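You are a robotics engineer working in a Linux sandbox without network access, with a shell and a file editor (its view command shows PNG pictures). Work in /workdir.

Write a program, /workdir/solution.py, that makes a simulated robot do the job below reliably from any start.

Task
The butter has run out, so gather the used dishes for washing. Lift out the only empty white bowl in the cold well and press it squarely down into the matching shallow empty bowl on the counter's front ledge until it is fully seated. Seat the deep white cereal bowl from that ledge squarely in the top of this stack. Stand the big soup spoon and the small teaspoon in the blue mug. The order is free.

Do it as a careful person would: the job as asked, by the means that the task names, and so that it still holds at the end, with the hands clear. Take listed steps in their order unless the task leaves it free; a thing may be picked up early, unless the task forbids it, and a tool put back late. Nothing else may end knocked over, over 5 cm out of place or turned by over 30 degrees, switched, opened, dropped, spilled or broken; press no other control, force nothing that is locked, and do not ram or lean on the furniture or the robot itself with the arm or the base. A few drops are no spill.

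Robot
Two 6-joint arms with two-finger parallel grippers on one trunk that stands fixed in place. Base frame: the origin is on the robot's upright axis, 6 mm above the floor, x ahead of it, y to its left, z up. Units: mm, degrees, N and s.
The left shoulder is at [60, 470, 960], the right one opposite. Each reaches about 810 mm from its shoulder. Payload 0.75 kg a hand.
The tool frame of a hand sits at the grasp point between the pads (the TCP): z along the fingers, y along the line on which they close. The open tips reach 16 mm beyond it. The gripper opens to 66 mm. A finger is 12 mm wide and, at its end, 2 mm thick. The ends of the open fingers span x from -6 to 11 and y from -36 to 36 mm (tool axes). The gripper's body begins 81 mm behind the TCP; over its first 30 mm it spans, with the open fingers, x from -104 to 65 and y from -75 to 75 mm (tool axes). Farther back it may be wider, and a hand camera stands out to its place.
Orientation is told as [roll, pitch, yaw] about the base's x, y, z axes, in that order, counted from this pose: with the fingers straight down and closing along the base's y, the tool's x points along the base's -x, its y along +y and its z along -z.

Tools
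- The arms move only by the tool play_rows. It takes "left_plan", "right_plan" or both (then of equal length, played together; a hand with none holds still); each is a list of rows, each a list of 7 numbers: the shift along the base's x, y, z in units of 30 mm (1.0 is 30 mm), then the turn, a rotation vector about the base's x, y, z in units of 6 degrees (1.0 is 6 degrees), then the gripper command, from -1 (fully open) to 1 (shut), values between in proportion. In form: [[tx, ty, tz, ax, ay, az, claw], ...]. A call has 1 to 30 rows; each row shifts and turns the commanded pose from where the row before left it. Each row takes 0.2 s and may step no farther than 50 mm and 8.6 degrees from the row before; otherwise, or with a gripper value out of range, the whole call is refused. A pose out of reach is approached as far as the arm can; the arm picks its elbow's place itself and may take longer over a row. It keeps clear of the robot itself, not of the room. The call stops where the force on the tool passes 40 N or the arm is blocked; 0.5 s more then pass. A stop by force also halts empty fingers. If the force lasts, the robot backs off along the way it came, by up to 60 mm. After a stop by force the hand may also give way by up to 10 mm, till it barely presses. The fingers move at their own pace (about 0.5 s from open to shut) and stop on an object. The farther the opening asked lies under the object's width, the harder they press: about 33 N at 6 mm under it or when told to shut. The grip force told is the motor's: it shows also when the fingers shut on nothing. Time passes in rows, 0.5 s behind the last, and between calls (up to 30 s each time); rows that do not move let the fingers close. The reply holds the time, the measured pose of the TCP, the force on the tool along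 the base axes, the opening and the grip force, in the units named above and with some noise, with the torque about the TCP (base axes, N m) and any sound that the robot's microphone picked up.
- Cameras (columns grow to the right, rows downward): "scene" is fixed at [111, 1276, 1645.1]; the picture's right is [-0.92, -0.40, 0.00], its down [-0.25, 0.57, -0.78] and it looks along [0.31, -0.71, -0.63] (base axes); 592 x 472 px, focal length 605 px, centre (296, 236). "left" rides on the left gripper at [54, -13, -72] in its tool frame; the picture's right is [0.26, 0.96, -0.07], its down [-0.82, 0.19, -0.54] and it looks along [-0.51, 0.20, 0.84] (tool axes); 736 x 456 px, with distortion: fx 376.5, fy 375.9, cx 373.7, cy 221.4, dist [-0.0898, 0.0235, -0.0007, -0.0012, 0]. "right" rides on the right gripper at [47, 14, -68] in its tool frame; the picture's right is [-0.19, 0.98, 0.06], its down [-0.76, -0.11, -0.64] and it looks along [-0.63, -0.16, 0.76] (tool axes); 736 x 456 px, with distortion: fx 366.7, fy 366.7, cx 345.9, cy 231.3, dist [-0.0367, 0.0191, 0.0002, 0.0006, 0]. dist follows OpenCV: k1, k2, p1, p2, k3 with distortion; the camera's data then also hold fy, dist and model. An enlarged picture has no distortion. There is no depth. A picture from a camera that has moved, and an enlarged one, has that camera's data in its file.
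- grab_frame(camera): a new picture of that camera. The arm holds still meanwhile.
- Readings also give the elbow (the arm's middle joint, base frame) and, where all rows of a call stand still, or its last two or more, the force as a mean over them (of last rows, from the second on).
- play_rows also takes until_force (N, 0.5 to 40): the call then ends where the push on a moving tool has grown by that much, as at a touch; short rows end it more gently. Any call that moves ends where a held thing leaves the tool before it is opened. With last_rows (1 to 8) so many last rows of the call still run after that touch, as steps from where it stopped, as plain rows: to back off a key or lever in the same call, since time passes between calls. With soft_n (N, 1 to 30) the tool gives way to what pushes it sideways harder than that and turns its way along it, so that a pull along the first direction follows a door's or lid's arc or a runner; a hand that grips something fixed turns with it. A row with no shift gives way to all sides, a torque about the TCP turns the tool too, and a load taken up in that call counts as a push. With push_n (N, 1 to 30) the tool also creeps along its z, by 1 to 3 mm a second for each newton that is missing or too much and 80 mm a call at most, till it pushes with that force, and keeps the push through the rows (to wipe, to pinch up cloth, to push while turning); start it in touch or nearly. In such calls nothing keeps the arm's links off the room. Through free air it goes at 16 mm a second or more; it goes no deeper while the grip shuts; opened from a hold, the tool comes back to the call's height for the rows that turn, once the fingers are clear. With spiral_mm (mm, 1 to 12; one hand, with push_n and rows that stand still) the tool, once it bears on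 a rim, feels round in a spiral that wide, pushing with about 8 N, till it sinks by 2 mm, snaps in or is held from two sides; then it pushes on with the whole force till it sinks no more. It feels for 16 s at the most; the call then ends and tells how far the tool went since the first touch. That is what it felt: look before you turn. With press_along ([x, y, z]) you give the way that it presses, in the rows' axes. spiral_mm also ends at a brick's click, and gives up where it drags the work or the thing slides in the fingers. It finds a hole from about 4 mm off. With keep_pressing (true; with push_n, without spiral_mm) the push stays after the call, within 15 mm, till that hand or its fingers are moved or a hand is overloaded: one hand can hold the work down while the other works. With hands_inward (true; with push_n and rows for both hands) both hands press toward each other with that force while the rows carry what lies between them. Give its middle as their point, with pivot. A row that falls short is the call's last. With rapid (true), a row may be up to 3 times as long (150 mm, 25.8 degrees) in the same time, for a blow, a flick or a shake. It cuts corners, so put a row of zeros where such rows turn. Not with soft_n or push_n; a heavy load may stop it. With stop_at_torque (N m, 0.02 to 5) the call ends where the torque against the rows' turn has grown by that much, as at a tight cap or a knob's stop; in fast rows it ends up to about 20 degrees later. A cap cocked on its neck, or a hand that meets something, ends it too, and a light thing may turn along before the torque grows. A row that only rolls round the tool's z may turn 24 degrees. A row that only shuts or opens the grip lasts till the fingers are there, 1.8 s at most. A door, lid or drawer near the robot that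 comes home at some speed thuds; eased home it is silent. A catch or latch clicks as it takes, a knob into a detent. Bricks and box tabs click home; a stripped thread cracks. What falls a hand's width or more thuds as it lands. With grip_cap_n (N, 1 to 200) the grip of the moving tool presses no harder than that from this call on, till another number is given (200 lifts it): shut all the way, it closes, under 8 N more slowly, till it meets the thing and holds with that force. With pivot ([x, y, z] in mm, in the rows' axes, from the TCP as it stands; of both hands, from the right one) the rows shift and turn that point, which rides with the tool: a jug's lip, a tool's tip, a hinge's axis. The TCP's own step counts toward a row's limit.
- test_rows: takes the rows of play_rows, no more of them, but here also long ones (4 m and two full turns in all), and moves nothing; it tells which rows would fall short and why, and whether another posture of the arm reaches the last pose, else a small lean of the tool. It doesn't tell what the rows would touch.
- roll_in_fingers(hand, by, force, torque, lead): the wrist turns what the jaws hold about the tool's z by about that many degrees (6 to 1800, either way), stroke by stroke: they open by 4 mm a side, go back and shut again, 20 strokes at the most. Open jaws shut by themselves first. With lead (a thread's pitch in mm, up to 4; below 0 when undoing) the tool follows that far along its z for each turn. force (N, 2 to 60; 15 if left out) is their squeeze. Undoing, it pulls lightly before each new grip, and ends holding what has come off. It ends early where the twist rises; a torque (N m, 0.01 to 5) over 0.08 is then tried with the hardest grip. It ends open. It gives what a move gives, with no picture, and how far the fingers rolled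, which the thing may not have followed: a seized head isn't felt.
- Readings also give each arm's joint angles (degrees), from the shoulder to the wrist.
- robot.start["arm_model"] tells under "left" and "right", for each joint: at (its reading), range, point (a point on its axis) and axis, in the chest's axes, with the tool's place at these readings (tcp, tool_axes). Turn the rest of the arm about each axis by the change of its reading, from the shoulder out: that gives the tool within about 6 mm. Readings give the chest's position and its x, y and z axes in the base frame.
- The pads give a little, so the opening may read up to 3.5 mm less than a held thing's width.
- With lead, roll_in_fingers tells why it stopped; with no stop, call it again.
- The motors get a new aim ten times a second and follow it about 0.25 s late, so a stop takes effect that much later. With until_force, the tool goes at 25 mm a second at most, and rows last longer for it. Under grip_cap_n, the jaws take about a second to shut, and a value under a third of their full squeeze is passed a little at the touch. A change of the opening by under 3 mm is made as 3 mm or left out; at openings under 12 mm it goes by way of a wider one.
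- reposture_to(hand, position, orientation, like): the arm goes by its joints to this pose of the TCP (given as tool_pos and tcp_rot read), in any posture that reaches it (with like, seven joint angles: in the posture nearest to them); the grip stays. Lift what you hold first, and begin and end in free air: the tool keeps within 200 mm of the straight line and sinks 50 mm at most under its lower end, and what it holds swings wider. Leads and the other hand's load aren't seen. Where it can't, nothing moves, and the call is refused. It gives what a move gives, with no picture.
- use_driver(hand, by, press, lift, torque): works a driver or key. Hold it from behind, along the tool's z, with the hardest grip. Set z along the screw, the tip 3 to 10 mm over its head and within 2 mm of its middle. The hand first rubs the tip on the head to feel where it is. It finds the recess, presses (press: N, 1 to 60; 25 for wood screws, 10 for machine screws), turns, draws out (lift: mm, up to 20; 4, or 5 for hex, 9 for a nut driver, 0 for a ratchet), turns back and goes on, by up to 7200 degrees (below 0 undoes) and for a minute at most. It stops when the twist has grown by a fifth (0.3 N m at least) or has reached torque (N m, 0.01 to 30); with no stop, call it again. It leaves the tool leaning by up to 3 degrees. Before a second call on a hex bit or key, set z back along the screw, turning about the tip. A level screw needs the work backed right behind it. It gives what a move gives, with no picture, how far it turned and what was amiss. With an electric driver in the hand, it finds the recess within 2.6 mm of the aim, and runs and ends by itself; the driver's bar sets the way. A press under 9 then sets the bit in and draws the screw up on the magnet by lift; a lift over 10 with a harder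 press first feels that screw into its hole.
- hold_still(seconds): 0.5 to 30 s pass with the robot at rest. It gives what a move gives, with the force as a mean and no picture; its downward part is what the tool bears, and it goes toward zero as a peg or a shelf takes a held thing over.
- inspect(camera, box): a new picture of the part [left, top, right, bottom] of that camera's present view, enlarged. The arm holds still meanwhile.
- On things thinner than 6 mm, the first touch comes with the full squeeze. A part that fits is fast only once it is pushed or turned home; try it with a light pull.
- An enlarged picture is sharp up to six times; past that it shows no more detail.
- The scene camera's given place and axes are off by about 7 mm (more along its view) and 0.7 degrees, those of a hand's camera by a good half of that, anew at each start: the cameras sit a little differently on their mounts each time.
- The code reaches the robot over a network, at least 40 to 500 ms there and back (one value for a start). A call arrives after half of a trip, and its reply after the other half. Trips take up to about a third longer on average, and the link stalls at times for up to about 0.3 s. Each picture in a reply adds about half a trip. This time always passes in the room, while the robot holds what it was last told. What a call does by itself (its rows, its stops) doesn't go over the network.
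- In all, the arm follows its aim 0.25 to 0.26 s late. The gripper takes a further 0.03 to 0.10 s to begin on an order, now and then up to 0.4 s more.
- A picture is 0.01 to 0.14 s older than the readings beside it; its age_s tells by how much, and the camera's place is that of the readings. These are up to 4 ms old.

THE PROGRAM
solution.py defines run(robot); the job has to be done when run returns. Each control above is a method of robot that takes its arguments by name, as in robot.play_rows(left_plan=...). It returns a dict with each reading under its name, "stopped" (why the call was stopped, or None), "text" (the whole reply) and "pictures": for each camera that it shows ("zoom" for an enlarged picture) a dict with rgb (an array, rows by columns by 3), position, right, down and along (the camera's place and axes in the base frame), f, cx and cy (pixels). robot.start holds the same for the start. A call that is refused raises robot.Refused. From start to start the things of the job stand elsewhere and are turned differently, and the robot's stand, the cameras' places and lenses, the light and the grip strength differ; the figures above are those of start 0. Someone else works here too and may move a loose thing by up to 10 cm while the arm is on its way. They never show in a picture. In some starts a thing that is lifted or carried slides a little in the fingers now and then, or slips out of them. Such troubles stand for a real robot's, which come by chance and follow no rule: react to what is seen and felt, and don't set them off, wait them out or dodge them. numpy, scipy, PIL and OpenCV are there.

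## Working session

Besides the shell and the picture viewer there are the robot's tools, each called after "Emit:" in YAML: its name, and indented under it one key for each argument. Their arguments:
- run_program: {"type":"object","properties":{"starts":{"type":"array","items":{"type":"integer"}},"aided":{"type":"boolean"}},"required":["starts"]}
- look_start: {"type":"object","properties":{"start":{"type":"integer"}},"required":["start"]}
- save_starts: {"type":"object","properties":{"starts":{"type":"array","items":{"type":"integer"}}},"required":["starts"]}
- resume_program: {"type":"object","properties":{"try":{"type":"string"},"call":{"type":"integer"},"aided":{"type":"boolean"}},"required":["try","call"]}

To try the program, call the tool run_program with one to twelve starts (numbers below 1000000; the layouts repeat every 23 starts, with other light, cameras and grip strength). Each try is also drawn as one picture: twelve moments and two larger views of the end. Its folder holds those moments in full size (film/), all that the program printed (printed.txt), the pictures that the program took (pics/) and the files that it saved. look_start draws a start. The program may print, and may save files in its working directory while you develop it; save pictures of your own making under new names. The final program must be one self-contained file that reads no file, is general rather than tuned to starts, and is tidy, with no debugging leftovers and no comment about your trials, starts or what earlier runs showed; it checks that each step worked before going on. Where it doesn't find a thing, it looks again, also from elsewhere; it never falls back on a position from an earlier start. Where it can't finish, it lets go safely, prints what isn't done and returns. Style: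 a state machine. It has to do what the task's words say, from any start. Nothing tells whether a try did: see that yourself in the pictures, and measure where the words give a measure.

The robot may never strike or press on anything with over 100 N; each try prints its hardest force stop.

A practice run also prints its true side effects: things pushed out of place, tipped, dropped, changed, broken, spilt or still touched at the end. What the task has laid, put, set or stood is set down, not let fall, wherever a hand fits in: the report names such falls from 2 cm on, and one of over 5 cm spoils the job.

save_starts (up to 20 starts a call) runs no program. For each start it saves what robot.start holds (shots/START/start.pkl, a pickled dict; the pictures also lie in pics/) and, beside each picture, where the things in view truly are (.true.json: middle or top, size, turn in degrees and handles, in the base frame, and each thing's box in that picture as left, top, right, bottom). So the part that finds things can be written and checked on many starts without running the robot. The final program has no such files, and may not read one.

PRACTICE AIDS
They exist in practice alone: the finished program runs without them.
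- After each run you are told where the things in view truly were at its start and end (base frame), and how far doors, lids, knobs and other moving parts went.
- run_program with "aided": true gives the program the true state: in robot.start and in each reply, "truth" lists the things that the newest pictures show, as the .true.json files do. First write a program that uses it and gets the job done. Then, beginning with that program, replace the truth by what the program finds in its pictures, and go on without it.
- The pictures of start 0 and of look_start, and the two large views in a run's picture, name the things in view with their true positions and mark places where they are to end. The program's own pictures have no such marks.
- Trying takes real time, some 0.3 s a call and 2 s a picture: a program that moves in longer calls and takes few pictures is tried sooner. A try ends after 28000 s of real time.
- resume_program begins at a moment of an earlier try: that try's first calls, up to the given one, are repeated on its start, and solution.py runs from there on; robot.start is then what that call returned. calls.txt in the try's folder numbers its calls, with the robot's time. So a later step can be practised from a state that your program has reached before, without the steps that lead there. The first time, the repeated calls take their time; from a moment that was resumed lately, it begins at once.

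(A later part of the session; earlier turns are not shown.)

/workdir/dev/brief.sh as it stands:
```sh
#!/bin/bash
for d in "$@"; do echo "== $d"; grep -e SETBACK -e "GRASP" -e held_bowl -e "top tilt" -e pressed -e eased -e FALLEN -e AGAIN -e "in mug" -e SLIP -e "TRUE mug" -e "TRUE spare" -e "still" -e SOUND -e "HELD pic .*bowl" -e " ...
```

Emit:
run_program:
  starts: [10,1,20]
  aided: true

```text
start 10: the program ran to its end; ended at 570 s after 243 calls; force stops 3, the hardest at 40 N; side effects: none; picture: runs/016_start10/film.png
truly, at the start (base frame, mm): butter bowl middle [611.0, -325.0, 789.0], turned -96.0 degrees; spare bowl top [402.0, -354.0, 904.0], turned -99.0 degrees; cereal bowl middle [423.0, -171.0, 932.0], turned -127.0 degrees; butter bowl top [611.0, -325.0, 770.0], turned -96.0 degrees; soup spoon middle [416.0, -847.0, 907.0], turned 90.0 degrees; mug top [332.0, -558.0, 905.0], turned -150.0 degrees; teaspoon middle [312.0, -413.0, 905.0], turned -80.0 degrees; mug middle [317.0, -567.0, 945.0], turned -150.0 degrees; spare bowl middle [402.0, -354.0, 923.0], turned -99.0 degrees; side plate middle [374.0, 311.0, 939.0], turned -41.0 degrees; side plate middle [374.0, 311.0, 932.0], turned -46.0 degrees; side plate middle [374.0, 311.0, 926.0], turned -34.0 degrees; side plate middle [374.0, 311.0, 920.0], turned -34.0 degrees; side plate middle [374.0, 311.0, 914.0], turned -40.0 degrees; side plate middle [374.0, 311.0, 908.0], turned -54.0 degrees; foil lid middle [559.0, -514.0, 825.0], its own corners [[530.0, -517.0, 827.0], [566.0, -543.0, 834.0], [587.0, -511.0, 823.0], [551.0, -487.0, 817.0]], 100% lying open
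truly, at the end (base frame, mm): butter bowl middle [404.0, -350.0, 933.0], turned -55.0 degrees; spare bowl top [404.0, -349.0, 904.0], turned -105.0 degrees; cereal bowl middle [404.0, -349.0, 949.0], turned -143.0 degrees; butter bowl top [404.0, -350.0, 914.0], turned -55.0 degrees; soup spoon middle [346.0, -534.0, 990.0], turned -135.0 degrees; mug top [332.0, -558.0, 905.0], turned -150.0 degrees; teaspoon middle [351.0, -549.0, 967.0], turned -91.0 degrees; mug middle [317.0, -567.0, 945.0], turned -150.0 degrees; side plate middle [374.0, 311.0, 939.0], turned -41.0 degrees; spare bowl middle [404.0, -349.0, 923.0], turned -105.0 degrees; side plate middle [374.0, 311.0, 932.0], turned -46.0 degrees; side plate middle [374.0, 311.0, 926.0], turned -34.0 degrees; side plate middle [374.0, 311.0, 920.0], turned -34.0 degrees; side plate middle [374.0, 311.0, 914.0], turned -40.0 degrees; side plate middle [374.0, 311.0, 908.0], turned -54.0 degrees; fridge thermostat middle [216.0, -641.0, 788.0], turned to -25.0 degrees (shut -75.0, open 75.0)
truly, parts that move: plate cupboard drawer slides from 0 (shut) to 475 (open) mm: 0 at the start, 0 to 0 on the way, 0 at the end; fridge thermostat turns from -75 (shut) to 75 (open) degrees: -25 at the start, -25 to -25 on the way, -25 at the end; cold well thermostat turns from -75 (shut) to 75 (open) degrees: -25 at the start, -25 to -25 on the way, -25 at the end; kitchen scale tare button slides from 0 (shut) to 2 (open) mm: -0 at the start, -0 to -0 on the way, -0 at the end
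Setback: the teaspoon is not seen where it was
Setback: the right hand has lost its hold
The teaspoon is not clearly seen in the mug, but lies nowhere else.
All done.

start 1: the program ran to its end; ended at 319 s after 187 calls; force stops 0; side effects: none; picture: runs/016_start1/film.png
truly, at the start (base frame, mm): butter bowl middle [605.0, -306.0, 783.0], turned -96.0 degrees; spare bowl top [375.0, -329.0, 899.0], turned -101.0 degrees; cereal bowl middle [416.0, -141.0, 927.0], turned -106.0 degrees; butter bowl top [605.0, -306.0, 765.0], turned -96.0 degrees; soup spoon middle [343.0, -773.0, 902.0], turned -156.0 degrees; teaspoon middle [287.0, -593.0, 900.0], turned -133.0 degrees; side plate middle [429.0, 376.0, 933.0], turned -100.0 degrees; side plate middle [429.0, 376.0, 927.0], turned -105.0 degrees; side plate middle [429.0, 376.0, 921.0], turned -93.0 degrees; side plate middle [429.0, 376.0, 915.0], turned -93.0 degrees; spare bowl middle [375.0, -329.0, 917.0], turned -101.0 degrees; side plate middle [429.0, 377.0, 909.0], turned -99.0 degrees; side plate middle [429.0, 376.0, 903.0], turned -113.0 degrees; mug middle [402.0, -599.0, 940.0], turned 66.0 degrees; fridge switch middle [217.0, -528.0, 785.0], turned to 10.0 degrees (shut -10.0, open 10.0); plate cupboard drawer middle [516.0, 419.0, 772.0], slid to 0.0 (shut 0.0, open 475.0)
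truly, at the end (base frame, mm): butter bowl middle [376.0, -329.0, 927.0], turned -99.0 degrees; spare bowl top [376.0, -330.0, 899.0], turned -100.0 degrees; cereal bowl middle [376.0, -330.0, 942.0], turned -142.0 degrees; butter bowl top [376.0, -329.0, 908.0], turned -99.0 degrees; soup spoon middle [403.0, -647.0, 980.0], turned 101.0 degrees; teaspoon middle [384.0, -643.0, 968.0], turned 57.0 degrees; side plate middle [429.0, 376.0, 933.0], turned -100.0 degrees; mug middle [402.0, -599.0, 940.0], turned 66.0 degrees; side plate middle [429.0, 376.0, 927.0], turned -105.0 degrees; side plate middle [429.0, 376.0, 921.0], turned -93.0 degrees; spare bowl middle [376.0, -330.0, 917.0], turned -100.0 degrees; side plate middle [429.0, 376.0, 915.0], turned -93.0 degrees; side plate middle [429.0, 377.0, 909.0], turned -99.0 degrees; side plate middle [429.0, 376.0, 903.0], turned -113.0 degrees; fridge thermostat middle [202.0, -612.0, 783.0], turned to -25.0 degrees (shut -75.0, open 75.0); foil lid middle [549.0, -499.0, 820.0], its own corners [[521.0, -500.0, 822.0], [556.0, -528.0, 829.0], [578.0, -497.0, 818.0], [543.0, -472.0, 812.0]], 100% lying open
truly, parts that move: fridge switch turns from -10 (shut) to 10 (open) degrees: 10 at the start, 10 to 10 on the way, 10 at the end; plate cupboard drawer slides from 0 (shut) to 475 (open) mm: 0 at the start, 0 to 0 on the way, 0 at the end; cold well thermostat turns from -75 (shut) to 75 (open) degrees: -25 at the start, -25 to -25 on the way, -25 at the end; fridge thermostat turns from -75 (shut) to 75 (open) degrees: -25 at the start, -25 to -25 on the way, -25 at the end; kitchen scale tare button slides from 0 (shut) to 2 (open) mm: -0 at the start, -0 to -0 on the way, -0 at the end
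Setback: the cereal bowl is not seen where it was
All done.

start 20: the program ran to its end; ended at 323 s after 203 calls; force stops 8, the hardest at 40 N; side effects: none; picture: runs/016_start20/film.png
truly, at the start (base frame, mm): butter bowl middle [608.0, 589.0, 799.0], turned -89.0 degrees; spare bowl top [404.0, 543.0, 914.0], turned -87.0 degrees; cereal bowl middle [410.0, 727.0, 942.0], turned 173.0 degrees; butter bowl top [608.0, 589.0, 780.0], turned -89.0 degrees; soup spoon middle [319.0, 357.0, 917.0], turned 73.0 degrees; teaspoon middle [339.0, 189.0, 915.0], turned -95.0 degrees; spare bowl middle [404.0, 543.0, 933.0], turned -87.0 degrees; mug middle [436.0, 314.0, 955.0], turned -108.0 degrees; foil lid middle [572.0, 394.0, 835.0], its own corners [[544.0, 387.0, 837.0], [584.0, 366.0, 844.0], [600.0, 400.0, 834.0], [561.0, 419.0, 827.0]], 100% lying open; foil lid middle [588.0, 437.0, 839.0], its own corners [[564.0, 434.0, 824.0], [581.0, 419.0, 864.0], [613.0, 441.0, 855.0], [595.0, 454.0, 817.0]], 64% lying open; foil lid middle [585.0, 467.0, 833.0], its own corners [[563.0, 485.0, 827.0], [572.0, 440.0, 824.0], [607.0, 450.0, 840.0], [596.0, 492.0, 842.0]], 100% lying open; cream cheese portion middle [592.0, 431.0, 835.0], turned -38.0 degrees; cream cheese portion middle [588.0, 468.0, 826.0], turned -76.0 degrees; tumbler middle [574.0, -659.0, 957.0], turned -85.0 degrees; foil lid middle [601.0, 399.0, 836.0], its own corners [[592.0, 383.0, 858.0], [612.0, 423.0, 852.0], [611.0, 415.0, 814.0], [591.0, 377.0, 821.0]], 21% lying open; foil lid middle [592.0, 429.0, 819.0], its own corners [[564.0, 421.0, 819.0], [603.0, 405.0, 836.0], [620.0, 437.0, 820.0], [582.0, 451.0, 804.0]], 100% lying open
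truly, at the end (base frame, mm): butter bowl middle [397.0, 547.0, 941.0], turned -48.0 degrees; spare bowl top [397.0, 547.0, 914.0], turned -88.0 degrees; cereal bowl middle [397.0, 547.0, 957.0], turned 142.0 degrees; butter bowl top [397.0, 547.0, 922.0], turned -48.0 degrees; soup spoon middle [451.0, 306.0, 988.0], turned 97.0 degrees; mug top [443.0, 330.0, 915.0], turned -105.0 degrees; teaspoon middle [428.0, 312.0, 979.0], turned 63.0 degrees; spare bowl middle [397.0, 547.0, 933.0], turned -88.0 degrees; mug middle [438.0, 313.0, 955.0], turned -105.0 degrees; tumbler middle [574.0, -659.0, 957.0], turned -85.0 degrees; mug middle [651.0, -492.0, 955.0], turned -105.0 degrees; foil lid middle [572.0, 394.0, 835.0], its own corners [[544.0, 387.0, 837.0], [584.0, 366.0, 844.0], [600.0, 400.0, 833.0], [561.0, 419.0, 827.0]], 100% lying open; foil lid middle [588.0, 438.0, 839.0], its own corners [[564.0, 435.0, 824.0], [581.0, 419.0, 863.0], [613.0, 440.0, 854.0], [595.0, 455.0, 817.0]], 65% lying open; foil lid middle [585.0, 467.0, 833.0], its own corners [[563.0, 485.0, 827.0], [572.0, 440.0, 824.0], [607.0, 450.0, 840.0], [596.0, 492.0, 842.0]], 100% lying open; cream cheese portion middle [592.0, 431.0, 835.0], turned -39.0 degrees; cream cheese portion middle [588.0, 468.0, 826.0], turned -76.0 degrees
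truly, parts that move: kitchen scale tare button slides from 0 (shut) to 2 (open) mm: -0 at the start, -0 to -0 on the way, -0 at the end
Setback: the fingers don't get over the butter bowl's rim
All done.
```

```bash
cd /workdir && sed -i 's/| cut -c1-110 |/| sed -E "s\/HELD pic [a-z]* bowl\/\/; s\/stack seen True\/\/; s\/TRUE spare bowl [^m]*\/base \/; s\/ z \\[.*\/\/" | grep -v "still scene True" | cut -c1-110 |/' dev/brief.sh; dev/brief.sh 016_start{10,1,20}; sed -n '/STATE take_bowl butter/,/STATE carry_bowl/p' runs/016_start20/log.txt | grep -v sight | sed 's/stopped in row//' | cut -c1-160; grep "TRUE teasp" runs/016_start10/log.txt
```

```text
== 016_start10

 GRASP right 25 clear 34 [ 635.7 -256.7 810.3] turns [17. -5.7] ;  [-3.1 -4.2 -7.9] tilt 0.5 2; held_bowl (([-1.1, 2.5, 4.7]), (2.0)) ; base moved [-3. 2. 0.] yaw -97.0 tilt 0; top tilt [ 0.8 -0. ] true 1; pressed 18 at 2.0; top tilt [ 0.7 -0.1] true 1;
 GRASP right 32 clear 35 [ 405.7 -104. 959.2] turns [ 0. -0.] ; gap 9.9 ;  [-1.7 -2.9 -4.6] tilt 0.2 2; held_bowl (([ 4.7, 2.9, -0.4]), (1.0)) ; top tilt [-0.4 -0.2] true 1; pressed 18 at 3.8; top tilt [-0.4 -0.3] true 1;
 GRASP right 14 clear 20 [ 307.3 -424.4 915.2] turns [-0. -0.] relay [ 294.1 -277.7 901.6];
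SETBACK Setback('the teaspoon is not seen where it was');
 GRASP right 14 clear 20 [ 307.5 -424.5 915.3] turns [-0. -0.] relay [ 294.1 -277.9 901.7]; gap 4.0 ; gap 0.0 SLIP;
SETBACK Setback('the right hand has lost its hold');
 GRASP right 17 clear 15 [ 390.6 -236.2 917.2] turns [ 0. -0.] relay [ 333.9 -237.7 901.4]; gap 2.0 ; base moved [4. 3. 0.] yaw -105.0 tilt 0;
 GRASP right 67 clear 39 [ 353.7 -217.7 919.3] turns [ 0. -0.] ; gap 6.4 ; in mug right False teaspoon err [-3.3 -2.3 6. ] yaw -32.0; in mug right False teaspoon err [-3.3 -2.3 6. ] yaw -32.0; in mug right False teaspoon err [-3.3 -2.3 6. ] yaw -32.0;
 GRASP right 61 clear 69 [ 417.2 -877.6 920.1] turns [0. 0.] ; gap 8.4 ; in mug right True soup spoon err [ 4.9 -0.3 -3.5] yaw -3.5;
== 016_start1

 GRASP right 24 clear 35 [ 664.3 -350.4 805.4] turns [-13.9 -19.5] ;  [-8.7 -4.5 -5.3] tilt 0.6 4; held_bowl (([ 6.3, 3.7, -1.9]), (4.2)) ; top tilt [-1.7 0.6] true 2; pressed 18 at 1.6; top tilt [-1.7 0.4] true 2;
 GRASP right 33 clear 39 [ 483.3 -163.5 955.8] turns [ 0. -0.] ; still scene False 0.38 0.61 [-1.2 0.4 0. ]; still right False 0.25 0.62 [-1.7 -1.7 1.3];
SETBACK Setback('the cereal bowl is not seen where it was');
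 GRASP right 33 clear 39 [ 430.7 -146. 955.7] turns [-0. -0.] ;  [ 1.9 -3.5 -6.7] tilt 0.4 1; held_bowl (([0.7, 3.4, 0.8]), (1.7)) ; top tilt [ 0.5 -0.5] true 0; pressed 18 at 3.0; top tilt [0.8 0.3] true 0;
 GRASP right 38 clear 30 [ 291.2 -587.7 912.9] turns [0. 0.] relay [ 273.5 -537.4 896.9]; gap 6.0 ;
 GRASP right 67 clear 30 [ 278. -508.7 915.5] turns [-0. -0.] ; gap 6.8 ; in mug right True teaspoon err [2.6 0.1 2. ] yaw 3.9;
 GRASP right 55 clear 28 [ 368.5 -761.6 914.2] turns [ 0. -0.] ; gap 8.6 ; in mug right True soup spoon err [-12. 0.8 0.6] yaw -3.9;
== 016_start20

 GRASP left 30 clear 29 [591. 657.3 818.8] turns [6.8 0.7] ;
SETBACK Setback("the fingers don't get over the butter bowl's rim");
 GRASP left 30 clear 28 [590. 657.4 818.7] turns [6.3 0.8] ; gap 4.8 ;  [ 7.6 -0.4 -0.9] tilt 0.6 4; held_bowl (([2.4, 3.4, 0.8]), (4.1)) ; base moved [-7. 4. 0.] yaw -88.0 tilt 0; top tilt [ 2.5 -4.7] true 5; eased 0.1 [1.1 2. 7.9]; top tilt [ 0.5 -0.6] true 1; pressed 18 at -0.9; top tilt [0.1 0.1] true 0;
 GRASP left 32 clear 35 [342.9 758.7 968.6] turns [0. 0.] ;  [ 8.5 3.1 -0.5] tilt 0.2 1; held_bowl (([ 0.7, -3.8, -0.4]), (0.2)) ; top tilt [-0.7 0.1] true 0; pressed 18 at 1.9; top tilt [-0.8 0.1] true 0;
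 GRASP left 50 clear 35 [329.5 211.1 924.9] turns [0. 0.] ; gap 6.4 ; TRUE mug [438.0, 313.0, 955.0] moved [ 2. -1. 0.] yaw -105.0 tilt 0; in mug left False teaspoon err [ -7.4 -10.3 -10. ] yaw 71.0; in mug left False teaspoon err [ -7.4 -10.3 -10. ] yaw 71.0; in mug left True teaspoon err [ -1.2 3.7 -11. ] yaw 1.5;
 GRASP left 67 clear 43 [296.6 319.2 927.8] turns [ 0. -0.] ; gap 8.8 ; in mug left True soup spoon err [-16.9 11.5 -7. ] yaw -16.1;
STATE take_bowl butter bowl call 22 t 34.6 cpu 7
     play 23 l 6  at [592.4 657.7 969.8] err [1.4 0.4 1. ] [0.2 0.2 0.4] F [-27.8 -14.   -7.3] bend 13 gap 40.0 
     play 24 l 3  at [592.6 657.8 932.3] err [1.6 0.5 3.5] [ 0.2 -0.8  0.1] F [0.2 0.1 5.9] bend 15 gap 40.0 
     play 25 l 2  at [590.4 657.  887.6] err [-0.6 -0.3 -6.2] [-0.2  0.9 -0.1] F [-11.4  -5.8  -2.1] bend 23 gap 40.0  2 (left hand): FORCE at 40 N 
     play 26 l 2  at [590.4 656.5 867.6] err [-0.6 -0.8  3.9] [-0.4  0.6  0.1] F [-3.9 -1.3  0.1] bend 27 gap 40.0  2 (left hand): FORCE at 40 N 
  still scene True 0.88 0.49 [0.4 0.3 0.1]
     play 28 l 2  at [587.7 655.2 829.9] err [-3.3 -2.1 -8.8] [-0.4  0.6  0.1] F [28.2 13.3 -1.8] bend 33 gap 40.0 
     play 29 l 1  at [592.4 657.7 834.9] err [ 1.4  0.4 10.2] [ 0.3 -0.7 -0.2] F [-17.2  -8.1  -0.9] bend 32 gap 40.0 
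     play 30 l 1  at [594.7 659.4 834.4] err [3.7 2.  9.6] [ 0.8 -1.4 -0.1] F [7.3 3.3 4.8] bend 32 gap 40.0 
SETBACK Setback("the fingers don't get over the butter bowl's rim")
STATE recover butter bowl call 30 t 45.7 cpu 7
     play 31 l 5  at [591.2 658.4 874.2] err [ -3.5  -1.  -10.2] [-0.7  1.5  0.1] F [-2.3 -1.5 -8.3] bend 27 gap 40.0 
     play 32 l 5  at [591.  658.6 931.5] err [-0.2  0.3  7.2] [ 0.3 -0.8  0.2] F [-31.4 -14.6  -5.5] bend 17 gap 40.0 
     play 33 l 5  at [592.2 658.2 947.3] err [  1.2  -0.4 -34.2] [-1.6  3.8  0. ] F [-32.1 -15.6  -7.6] bend 18 gap 40.0  4 (left hand): FORCE at 40 N 
     play 34 l 3  at [592.7 658.  962. ] err [  1.7  -0.6 -19.4] [-0.8  2.1  0.1] F [-27.4 -13.8  -7.9] bend 19 gap 40.0  3 (left hand): FORCE at 40 N 
     play 35 l 2  at [592.7 658.4 970.7] err [  1.8  -0.2 -10.7] [-0.2  0.7  0.3] F [16.5  7.1  7. ] bend 21 gap 40.0  2 (left hand): FORCE at 40 N 
     play 36 l 1  at [590.9 657.9 978. ] err [-0.1 -0.7 -3.4] [-0.1  0.5 -0.1] F [14.2  6.5 -2.7] bend 20 gap 40.0 
     play 37 l 5  at [ 592.9  658.5 1028.3] err [2.1 0.6 0.2] [-0.2 -0.5 -0.4] F [ -0.7  -1.7 -10.1] bend 18 gap 40.0 
     play 38 l 5  at [ 590.8  657.5 1064.7] err [ -2.1  -1.  -13.6] [-0.8  2.9  0.1] F [-19.4  -9.6  -7.5] bend 20 gap 40.0  5 (left hand): FORCE at 40 N 
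     play 39 l 2  at [ 591.6  658.  1066.8] err [ -1.3  -0.5 -11.5] [-0.7  1.7 -0.3] F [-7.2 -3.6 -0.6] bend 22 gap 40.0  2 (left hand): FORCE at 40 N 
     play 40 l 1  at [ 591.6  657.9 1063.5] err [ -1.3  -0.6 -14.8] [-0.7  1.4  0.1] F [-25.3 -13.4 -11.7] bend 24 gap 40.0  1 (left hand): FORCE at 40 N 
     play 41 l 2  at [ 592.   657.9 1079.9] err [-0.9 -0.5  1.6] [ 0.2 -0.1  0.1] F [-29.3 -14.4 -14.2] bend 21 gap 40.0 
STATE find_bowl butter bowl call 41 t 60.4 cpu 7
     play 42 l 5  at [ 545.5  581.7 1031.3] err [ 0.3  0.4 -3.3] [-0.2  0.3 -0.1] F [29.7  8.7  8.4] bend 42 gap 66.0 
  ERR shal2 [-9.4 -2.7  0.5] cere2 [-8.3 -1.8  2.5] butt1 [-8.5 -3.8 -2.5] blue1 [-8.7 -3.7  2.4] counter 909.8
  GRASP left 30 clear 28 [590.  657.4 818.7] fingers [ 0.1 -0.4 -0.9] q [ 25.9  58.4  43.7 -17.6  82.2  21.2] turns [6.3 0.8] relay None
STATE take_bowl butter bowl call 43 t 62.2 cpu 9
     play 44 l 5  at [589.1 656.1 975.2] err [-0.9 -1.3  6.5] [ 0.3 -0.6  0.1] F [-24.6 -12.8  -5.3] bend 17 gap 40.0 
     play 45 l 3  at [589.6 657.9 931.4] err [-0.4  0.5  2.8] [ 0.1 -0.4  0.1] F [2.8 1.7 5.9] bend 16 gap 40.0 
     play 46 l 2  at [590.7 658.9 891.6] err [ 0.7  1.5 -2. ] [0.  0.2 0.1] F [17.9  8.6  3.8] bend 23 gap 40.0 
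     play 47 l 2  at [588.8 658.3 856.3] err [-1.2  0.9 -7.4] [-0.1  0.6  0. ] F [27.8 13.9  0.2] bend 28 gap 40.0 
  still scene True 0.90 0.50 [0.3 0.4 0.1]
     play 49 l 1  at [589.  658.1 840.2] err [-0.9  0.7  1.5] [ 0.   0.1 -0.2] F [13.7  7.3  3.4] bend 31 gap 40.0 
     play 50 l 1  at [591.6 657.3 831.8] err [ 1.7 -0.1  7.1] [ 0.  -0.7  0.1] F [6.3 3.7 4.9] bend 32 gap 40.0 
     play 51 l 1  at [590.5 656.4 823.7] err [ 0.5 -1.  -1. ] [-0.1 -0.3 -0.1] F [7.1 3.3 4.5] bend 33 gap 40.0 
     play 52 l 1  at [589.  656.  816.6] err [-1.  -1.4 -2. ] [-0.1  0.3 -0.1] F [-30.6 -15.3   3.8] bend 33 gap 39.6 
     play 53 l 0  at [591.2 654.  818.1] err   F [10.6  6.  10.1] bend 33 gap 4.8 
     play 54 l 3  at [587.8 654.2 832.9] err [ -3.4   0.2 -10.2] [ 0.3  1.8 -0.2] F [ -7.3  -3.3 -11. ] bend 30 gap 3.6 
     play 55 l 4  at [590.8 655.2 874.3] err [-0.5  1.1 -3.9] [-0.2  0.4  0.3] F [ -4.   -2.2 -11.7] bend 26 gap 3.6 
     play 56 l 6  at [592.4 655.  938.9] err [1.2 0.9 0.7] [-0.2 -0.1 -0.2] F [ 2.8  1.7 -9.7] bend 18 gap 3.6 
     play 57 l 6  at [ 593.7  654.1 1012.9] err [2.5 0.  4.8] [ 0.3 -0.6  0.2] F [29.7 14.1  3.5] bend 10 gap 3.6 
STATE carry_bowl butter bowl call 57 t 81.6 cpu 9
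  TRUE teaspoon [355.0, -284.0, 905.0] moved [ 43. 129.   0.] yaw -123.0 tilt 18 z [893.0, 917.0]
  TRUE teaspoon [339.0, -245.0, 905.0] moved [-16.  39.   0.] yaw -116.0 tilt 18 z [893.0, 917.0]
  TRUE teaspoon [354.0, -558.0, 1081.0] moved [  15. -313.  176.] yaw -133.0 tilt 100 z [1010.0, 1153.0]
  TRUE teaspoon [354.0, -558.0, 1031.0] moved [  0.   0. -50.] yaw -133.0 tilt 100 z [960.0, 1103.0]
  TRUE teaspoon [357.0, -555.0, 972.0] moved [  3.   3. -59.] yaw -136.0 tilt 100 z [901.0, 1043.0]
  TRUE teaspoon [351.0, -549.0, 967.0] moved [-6.  6. -5.] yaw -91.0 tilt 114 z [900.0, 1034.0]
```

```bash
cd /workdir && ls && wc -l src/*.py && cat src/a_geometry.py src/f_arm.py
```

```text
__pycache__
build.sh
dev
pics
runs
shots
solution.py
src
src_012
src_015
start0
view
  157 src/a_geometry.py
  131 src/b_pictures.py
  174 src/c_vessels.py
  108 src/d_spoons.py
  195 src/e_world.py
  242 src/f_arm.py
  435 src/g_room.py
  170 src/h_plans.py
  281 src/i_job.py
   96 src/z_dev.py
 1989 total
"""Gather the used dishes: stack the two bowls in the shallow one, stand both spoons in the mug.

Units are millimetres, degrees and newtons, in the robot's base frame.
"""
import contextlib
import copy
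import itertools
from collections import namedtuple

import cv2
import numpy as np
from scipy.interpolate import PchipInterpolator
from scipy.ndimage import gaussian_filter1d
from scipy.spatial.transform import Rotation

# ------------------------------------------------------------------ geometry

UP = np.array([0.0, 0.0, 1.0])
ZERO = np.zeros(3)
FINGERS_DOWN = np.diag([-1.0, 1.0, -1.0])
SIDES = ("left", "right")


def norm(v):
    return np.linalg.norm(v, axis=-1)


def unit(v):
    v = np.asarray(v, float)
    return v / np.maximum(norm(v), 1e-9)[..., None]


def level(v):
    """The horizontal part of a vector."""
    return np.asarray(v, float) * [1, 1, 0]


def heading(degrees):
    a = np.radians(degrees)
    return np.stack([np.cos(a), np.sin(a), np.zeros_like(a)], -1)


def bearing(v):
    return np.degrees(np.arctan2(v[1], v[0]))


def angle_between(a, b):
    return np.degrees(np.arccos(np.clip(unit(a) @ unit(b), -1, 1)))


def turn(vector):
    """Rotation matrix of a rotation vector in degrees."""
    return cv2.Rodrigues(np.radians(np.asarray(vector, float)))[0]


def swing_between(a, b):
    """The rotation vector of the shortest turn from one direction to another."""
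    return unit(np.cross(a, b)) * angle_between(a, b)


def turn_vector(matrix):
    return np.degrees(Rotation.from_matrix(matrix).as_rotvec())


class Pose(namedtuple("Pose", "p R")):
    """A place and three axes (the columns of R)."""

    def apply(self, points):
        return self.p + np.asarray(points, float) @ self.R.T

    def local(self, points):
        return (np.asarray(points, float) - self.p) @ self.R

    def times(self, other):
        return Pose(self.apply(other.p), self.R @ other.R)

    def inverse(self):
        return Pose(-self.p @ self.R, self.R.T)

    def shifted(self, by):
        return Pose(self.p + by, self.R)

    @property
    def tilt(self):
        return angle_between(self.R[:, 2], UP)

    def towards(self, other, share):
        return Pose(self.p + share * (other.p - self.p),
                    turn(share * turn_vector(other.R @ self.R.T)) @ self.R)


def upright(point):
    return Pose(point, np.eye(3))


def swung(pose, pivot, swing):
    """A pose turned about a point by a rotation vector."""
    return Pose(pivot, turn(swing)).times(pose.shifted(-pivot))


class Kinematics:
    """One arm. Joints are counted so that both arms turn the same way."""

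    FLANGE = np.array([[0.0, 0, 1], [0, 1, 0], [-1, 0, 0]])
    MOVING = [0, 1, 3, 4, 5, 6]

    def __init__(self, start, side):
        model = start["arm_model"][side]
        shoulder, elbow, wrist = np.array(model["point"])[[1, 3, 5]]
        self.shoulder = shoulder + start["chest position"]
        self.upper, self.fore = norm(elbow - shoulder), norm(wrist - elbow)
        self.hand = norm(model["tcp"] - wrist)
        mirror = np.sign(model["axis"][0][2])
        self.signs = np.array([mirror, 1, 1, mirror, 1, mirror])
        self.limits = np.array(model["range"])[self.MOVING]
        ahead = np.cross(model["axis"][1], UP)
        lean = np.degrees(np.arctan2((elbow - shoulder) @ ahead, (elbow - shoulder) @ UP))
        self.crank = lean - model["at"][1]

    def joints(self, reading):
        return np.array(reading)[self.MOVING] * self.signs

    def chain(self, q):
        """Tool pose, elbow and wrist at the joint angles q."""
        waist = turn([0, 0, q[0]])
        elbow = self.shoulder + (waist @ turn([0, q[1] + self.crank, 0]))[:, 2] * self.upper
        R = waist @ turn([0, q[1] + q[2] - 90, 0])
        wrist = elbow + R[:, 0] * self.fore
        R = R @ turn([q[3], 0, 0]) @ turn([0, q[4], 0]) @ turn([q[5], 0, 0]) @ self.FLANGE
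        return Pose(wrist + R[:, 2] * self.hand, R), elbow, wrist

    def forward(self, q):
        return self.chain(q)[0]

    def inverse(self, pose):
        """Joint angles, elbow up and wrist bent down; the arm is stretched if it can't reach."""
        wrist = pose.p - pose.R[:, 2] * self.hand - self.shoulder
        span = norm(wrist)

        def corner(near, far):
            cosine = (near ** 2 + span ** 2 - far ** 2) / (2 * near * span)
            return np.degrees(np.arccos(np.clip(cosine, -1, 1)))

        waist, rise = bearing(wrist), 90 - angle_between(wrist, UP)
        shoulder = 90 - rise - corner(self.upper, self.fore) - self.crank
        dip = corner(self.fore, self.upper) - rise
        M = (turn([0, 0, waist]) @ turn([0, dip, 0])).T @ pose.R @ self.FLANGE.T
        hand = np.degrees([np.arctan2(M[1, 0], -M[2, 0]), np.arccos(np.clip(M[0, 0], -1, 1)),
                           np.arctan2(M[0, 1], M[0, 2])])
        return np.array([waist, shoulder, 90 + dip - shoulder, *hand])

    def slack(self, q):
        """Degrees left to the nearest joint stop, the stretched elbow or the straight wrist."""
        return min((q - self.limits[:, 0]).min(), (self.limits[:, 1] - q).min(),
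                   q[2] - self.crank - 10, q[4] - 8)


# ------------------------------------------------------------------ one arm

FULL_GAP = 66.0
TIP = 16.0
NO_LOAD = np.zeros((0, 3))


class Setback(Exception):
    """A step did not work out. If a thing has gone missing, `place` is where it was last."""

    def __init__(self, why, place=None):
        super().__init__(why)
        self.place = place


def balls(xs, ys, zs, radius):
    return [[*point, radius] for point in itertools.product(xs, ys, zs)]


def placed(some_balls, pose):
    return np.column_stack([pose.apply(some_balls[:, :3]), some_balls[:, 3]])


# Balls (x, y, z, radius) that fill the gripper without its fingers: rail, plate, motor and bracket.
GRIPPER = np.array(balls([-6, 6], np.linspace(-65, 65, 9), [-87], 13) + balls([-25, 25], [-15, 15], [-95], 9)
                   + balls([-28, -3], [0], [-114], 21) + balls([-58], [0], [-122], 16)
                   + balls([-97], [-10, 10], [-112], 17) + balls([-78], [-10, 10], [-120], 16))
# The same for the link behind it, which does not roll with the tool.
WRIST = np.array(balls([0], [-14, 14], [-150, -175, -200], 20) + balls([-24], [0], [-150], 21))


class Arm:
    """Moves one arm between true poses. `obstacles(side)` gives what is in its way, by name."""

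    def __init__(self, robot, side, survey, obstacles):
        self.robot, self.side, self.survey, self.obstacles = robot, side, survey, obstacles
        self.kinematics = survey.kinematics[side]
        self.opening = FULL_GAP
        self.lead = np.zeros(6)  # which way each motor is pulling against its friction, from -1 to 1
        self.load = NO_LOAD  # points all over what the fingers hold, in the tool frame
        self.read(robot.start)
        self.lens = Picture(robot.start["pictures"][side], side, self.told, self.told_joints, FULL_GAP)
        self.mount = self.told.inverse().times(self.lens.told)
        self.gripper = np.vstack([GRIPPER, [*self.mount.apply([0, 0, -9]), 13]])

    def read(self, reply):
        turned = Rotation.from_euler("xyz", reply[f"{self.side}_tcp_rot"], degrees=True).as_matrix()
        self.told = Pose(np.array(reply[f"{self.side}_tool_pos"], float), turned @ FINGERS_DOWN)
        self.told_joints = self.kinematics.joints(reply[f"{self.side}_joint angles"])
        self.force = np.array(reply[f"{self.side}_force"], float)
        self.gap = reply[f"{self.side}_finger_gap"]

    @property
    def pose(self):
        return self.survey.correction(self.side, self.told_joints).times(self.told)

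    def joints_at(self, pose):
        """The joint readings at which the tool truly has this pose."""
        errors = self.survey.value
        return self.kinematics.inverse(pose.shifted(-errors[self.side, "shoulder"])) - errors[self.side, "joints"]

    def pose_at(self, joints):
        return self.survey.correction(self.side, joints).times(self.kinematics.forward(joints))

    def slack(self, *poses):
        return min(self.kinematics.slack(self.joints_at(pose)) for pose in poses)

    def bearing_to(self, point):
        return bearing(point - self.kinematics.shoulder)

    def distance_to(self, point):
        return norm(level(point - self.kinematics.shoulder))

    def body(self, pose):
        """Balls that fill the gripper, the wrist and the forearm."""
        _, elbow, wrist = self.kinematics.chain(self.kinematics.inverse(pose))
        hinge = unit(np.cross(wrist - elbow, pose.R[:, 2]))
        frame = Pose(pose.p, np.column_stack([np.cross(hinge, pose.R[:, 2]), hinge, pose.R[:, 2]]))
        forearm = np.column_stack([np.linspace(elbow, wrist, 13)[:-1], np.full(12, 27)])
        return np.vstack([placed(self.gripper, pose), placed(WRIST, frame), forearm])

    def clearance(self, poses, obstacles, gap=None, touching=()):
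        """Least distance to the obstacles, for each pose. Fingers and load may meet those in `touching`."""
        fingers = finger_sections(self.gap if gap is None else gap, 7).reshape(-1, 3)
        held = np.pad(np.vstack([fingers, self.load]), ((0, 0), (0, 1)))
        parts = np.array([np.vstack([placed(held, pose), self.body(pose)]) for pose in poses])
        least = np.full(len(poses), np.inf)
        for name, thing in obstacles.items():
            gaps = thing.distance(parts[..., :3]) - parts[..., 3]
            least = np.minimum(least, gaps[:, len(held) if name in touching else 0:].min(1))
        return least

    def aim(self, joints):
        """The pose to command so that the soft joints come to rest at these readings."""
        reach = self.distance_to(self.kinematics.chain(joints)[2]) / 600
        sag = np.array([0, 2.0 * reach - 0.3, 0.3, 0, 0, 0])
        friction = np.array([0.12, 0.4 + 0.6 * reach, 0.3, 0.2, 0.2, 0.2])
        return self.kinematics.forward(joints + self.lead * friction - sag)

    def send(self, steps, **options):
        """Plays rows of shifts and turns. Returns why it stopped, or None."""
        rows = [[*map(float, np.divide(step, [30, 30, 30, 6, 6, 6])), 1 - 2 * self.opening / FULL_GAP]
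                for step in steps]
        for first in range(0, len(rows), 30):
            reply = self.robot.play_rows(**{f"{self.side}_plan": rows[first:first + 30]}, **options)
            self.read(reply)
            if reply["stopped"]:
                self.lead = np.array([0, 1, 1, 0, 0, 0])
            if len(self.load) and self.gap < 0.8:
                lost, self.load = self.pose.apply(self.load), NO_LOAD
                raise Setback(f"the {self.side} hand has lost its hold", lost[lost[:, 2].argmin()])
            if reply["stopped"]:
                return reply["stopped"]
        return None

    def play(self, poses, rest=0, **options):
        """Goes through these poses, then stands for `rest` rows. Returns why it stopped, or None."""
        steps, joints = [], self.kinematics.inverse(self.told)
        before = self.aim(joints)
        for wanted in map(self.joints_at, poses):
            self.lead = np.clip(self.lead + (wanted - joints) / 0.3, -1, 1)
            pose = self.aim(wanted)
            shift, spin = pose.p - before.p, turn_vector(pose.R @ before.R.T)
            count = int(max(norm(shift) / 45, norm(spin) / 8, abs(wanted[2] - joints[2]) / 7)) + 1
            steps += [np.append(shift, spin) / count] * count
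            joints, before = wanted, pose
        return self.send(steps + [np.zeros(6)] * rest, **options)

    def grip(self, opening, **options):
        self.opening = opening
        self.play([], rest=3, **options)

    def line(self, goal, step=15.0, **options):
        start = self.pose
        count = int(max(norm(goal.p - start.p), 4 * norm(turn_vector(goal.R @ start.R.T))) / step) + 1
        return self.play([start.towards(goal, (k + 1) / count) for k in range(count)], **options)

    def lower(self, goal, heights):
        """Comes down over a pose in stages. Returns False as soon as something holds the tool up."""
        for height in heights:
            for _ in range(2):
                self.line(self.raised(goal, height), 20)
                if self.pose.p[2] - goal.p[2] < 1.1 * height + 5:
                    break
            else:
                return False
        return True

    def ease_down(self, height):
        """Sinks to a height in steps too short to overshoot it, unless something bears the tool before."""
        for _ in range(int(self.pose.p[2] - height + 25) // 2):
            if self.pose.p[2] > height + 1:
                self.send([[0, 0, -2, 0, 0, 0]])

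    def press(self, force, seconds):
        """Creeps straight down until the tool bears on something with that force."""
        return self.play([], rest=round(seconds / 0.2), push_n=force, press_along=[0, 0, -1])

    def lift(self, heights):
        start = self.pose
        for height in heights:
            for _ in range(4):
                if not self.line(self.raised(start, height), 12):
                    break
        return self.pose.p[2] - start.p[2]

    def let_go(self, opening, back):
        """Opens the fingers a little and draws them back along themselves."""
        self.load = NO_LOAD
        self.grip(opening)
        self.line(self.pose.shifted(-self.pose.R[:, 2] * back), 6)

    def route(self, goal, margin):
        """Poses on the lowest way to goal that keeps `margin` from things, or None."""
        start, obstacles = self.pose, self.obstacles(self.side)
        first, last = self.joints_at(start), self.joints_at(goal)
        count = int(max(np.abs(last - first).max() / 6, norm(goal.p - start.p) / 22)) + 2
        shares = np.linspace(0, 1, count)
        swing = [self.pose_at(first + share * (last - first)) for share in shares]
        straight = [Pose(start.p + share * (goal.p - start.p), pose.R) for share, pose in zip(shares, swing)]
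        at_ends = np.minimum(self.clearance([start, goal], obstacles) - 5, margin)
        for lift, way in itertools.product((0, 20, 45, 75, 110, 160, 220), (straight, swing)):
            ramp = np.arange(0, lift, 20)
            poses = ([self.raised(start, by) for by in ramp] + [self.raised(pose, lift) for pose in way]
                     + [self.raised(goal, by) for by in ramp[::-1]])
            joints = np.array([self.joints_at(pose) for pose in poses])
            gained = 3 * (len(ramp) + np.arange(count))
            across = np.clip(np.minimum(at_ends[0] + gained, at_ends[1] + gained[::-1]), 5, margin)
            wanted = np.concatenate([np.full(len(ramp), at_ends[0]), across, np.full(len(ramp), at_ends[1])])
            if (self.slack(*poses) > min(self.slack(start, goal), 3) - 2
                    and np.abs(np.diff(joints, axis=0)).max() < 25
                    and (self.clearance(poses, obstacles) >= wanted).all()):
                return poses[1:]
        return None

    def raised(self, pose, by):
        """A pose that much higher, with the fingers tipped outward if the arm needs that to get there."""
        across, wanted = heading(self.bearing_to(pose.p) - 90), min(self.slack(pose), 3)
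        for tip in range(0, 50, 2):
            higher = Pose(pose.p + UP * by, turn(across * tip) @ pose.R)
            if self.slack(higher) >= wanted - 1e-6:
                break
        return higher

    def aside(self, sight):
        """A pose near the present one in which the arm and its load are out of a line of sight."""
        pose, obstacles = self.pose, self.obstacles(self.side)
        inward = -heading(self.bearing_to(pose.p))
        poses = [swung(self.raised(pose.shifted(inward * back), up), self.kinematics.shoulder, UP * swing)
                 for back, up, swing in itertools.product((0, 60, 120), (20, 70), range(-24, 25, 6))]
        poses = [p for p in poses if self.slack(p) > 3 and self.clearance([p], obstacles)[0] > 20]
        return max(poses + [pose], key=lambda p: min(self.clearance([p], {"": sight})[0], 110) - norm(p.p - pose.p) / 9)

    def view_of(self, target, distance, yaw=0.0, outward=10.0, leftward=0.0, margin=45.0):
        """The safe pose nearest to the one asked for that has target in the clear part of the picture."""
        obstacles, facing = self.obstacles(self.side), turn([0, 0, self.bearing_to(target)])
        above_fingers = FINGERS_DOWN @ self.mount.R @ [0, -0.25, 1]
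        aim = turn(swing_between(above_fingers, -UP)) @ FINGERS_DOWN
        changes = np.array(list(itertools.product((0, -35, 35, 70, 120), (0, -25, 25, -50, 50, -90, 90),
                                                  range(-30, 51, 10), (0, -15, 15))))
        for change in changes[np.argsort(norm(changes / [40, 25, 10, 15]))]:
            far, spin, out, left = change + [distance, yaw, outward, leftward]
            sight = facing @ turn([left, -out, 0])
            R = sight @ turn([0, 0, spin]) @ aim
            pose = Pose(target + sight[:, 2] * far - R @ self.mount.p, R)
            if self.slack(pose) > 7 and self.clearance([pose], obstacles)[0] > margin:
                return pose
        raise Setback(f"the {self.side} camera can't be brought over there")

    def travel(self, goal, margin=30.0):
        """Goes round things to a pose. The joints' friction alone can stop it, so it goes on while it gains."""
        stops = []
        while len(stops) < 12 and sum(norm(stop - self.pose.p) < 6 for stop in stops) < 3:
            poses = self.route(goal, margin) or self.route(goal, margin / 2)
            if not poses:
                raise Setback(f"no clear way for the {self.side} arm")
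            if not self.play(poses, rest=1):
                return
            stops.append(self.pose.p)
        raise Setback(f"the {self.side} arm is stopped on its way")
```

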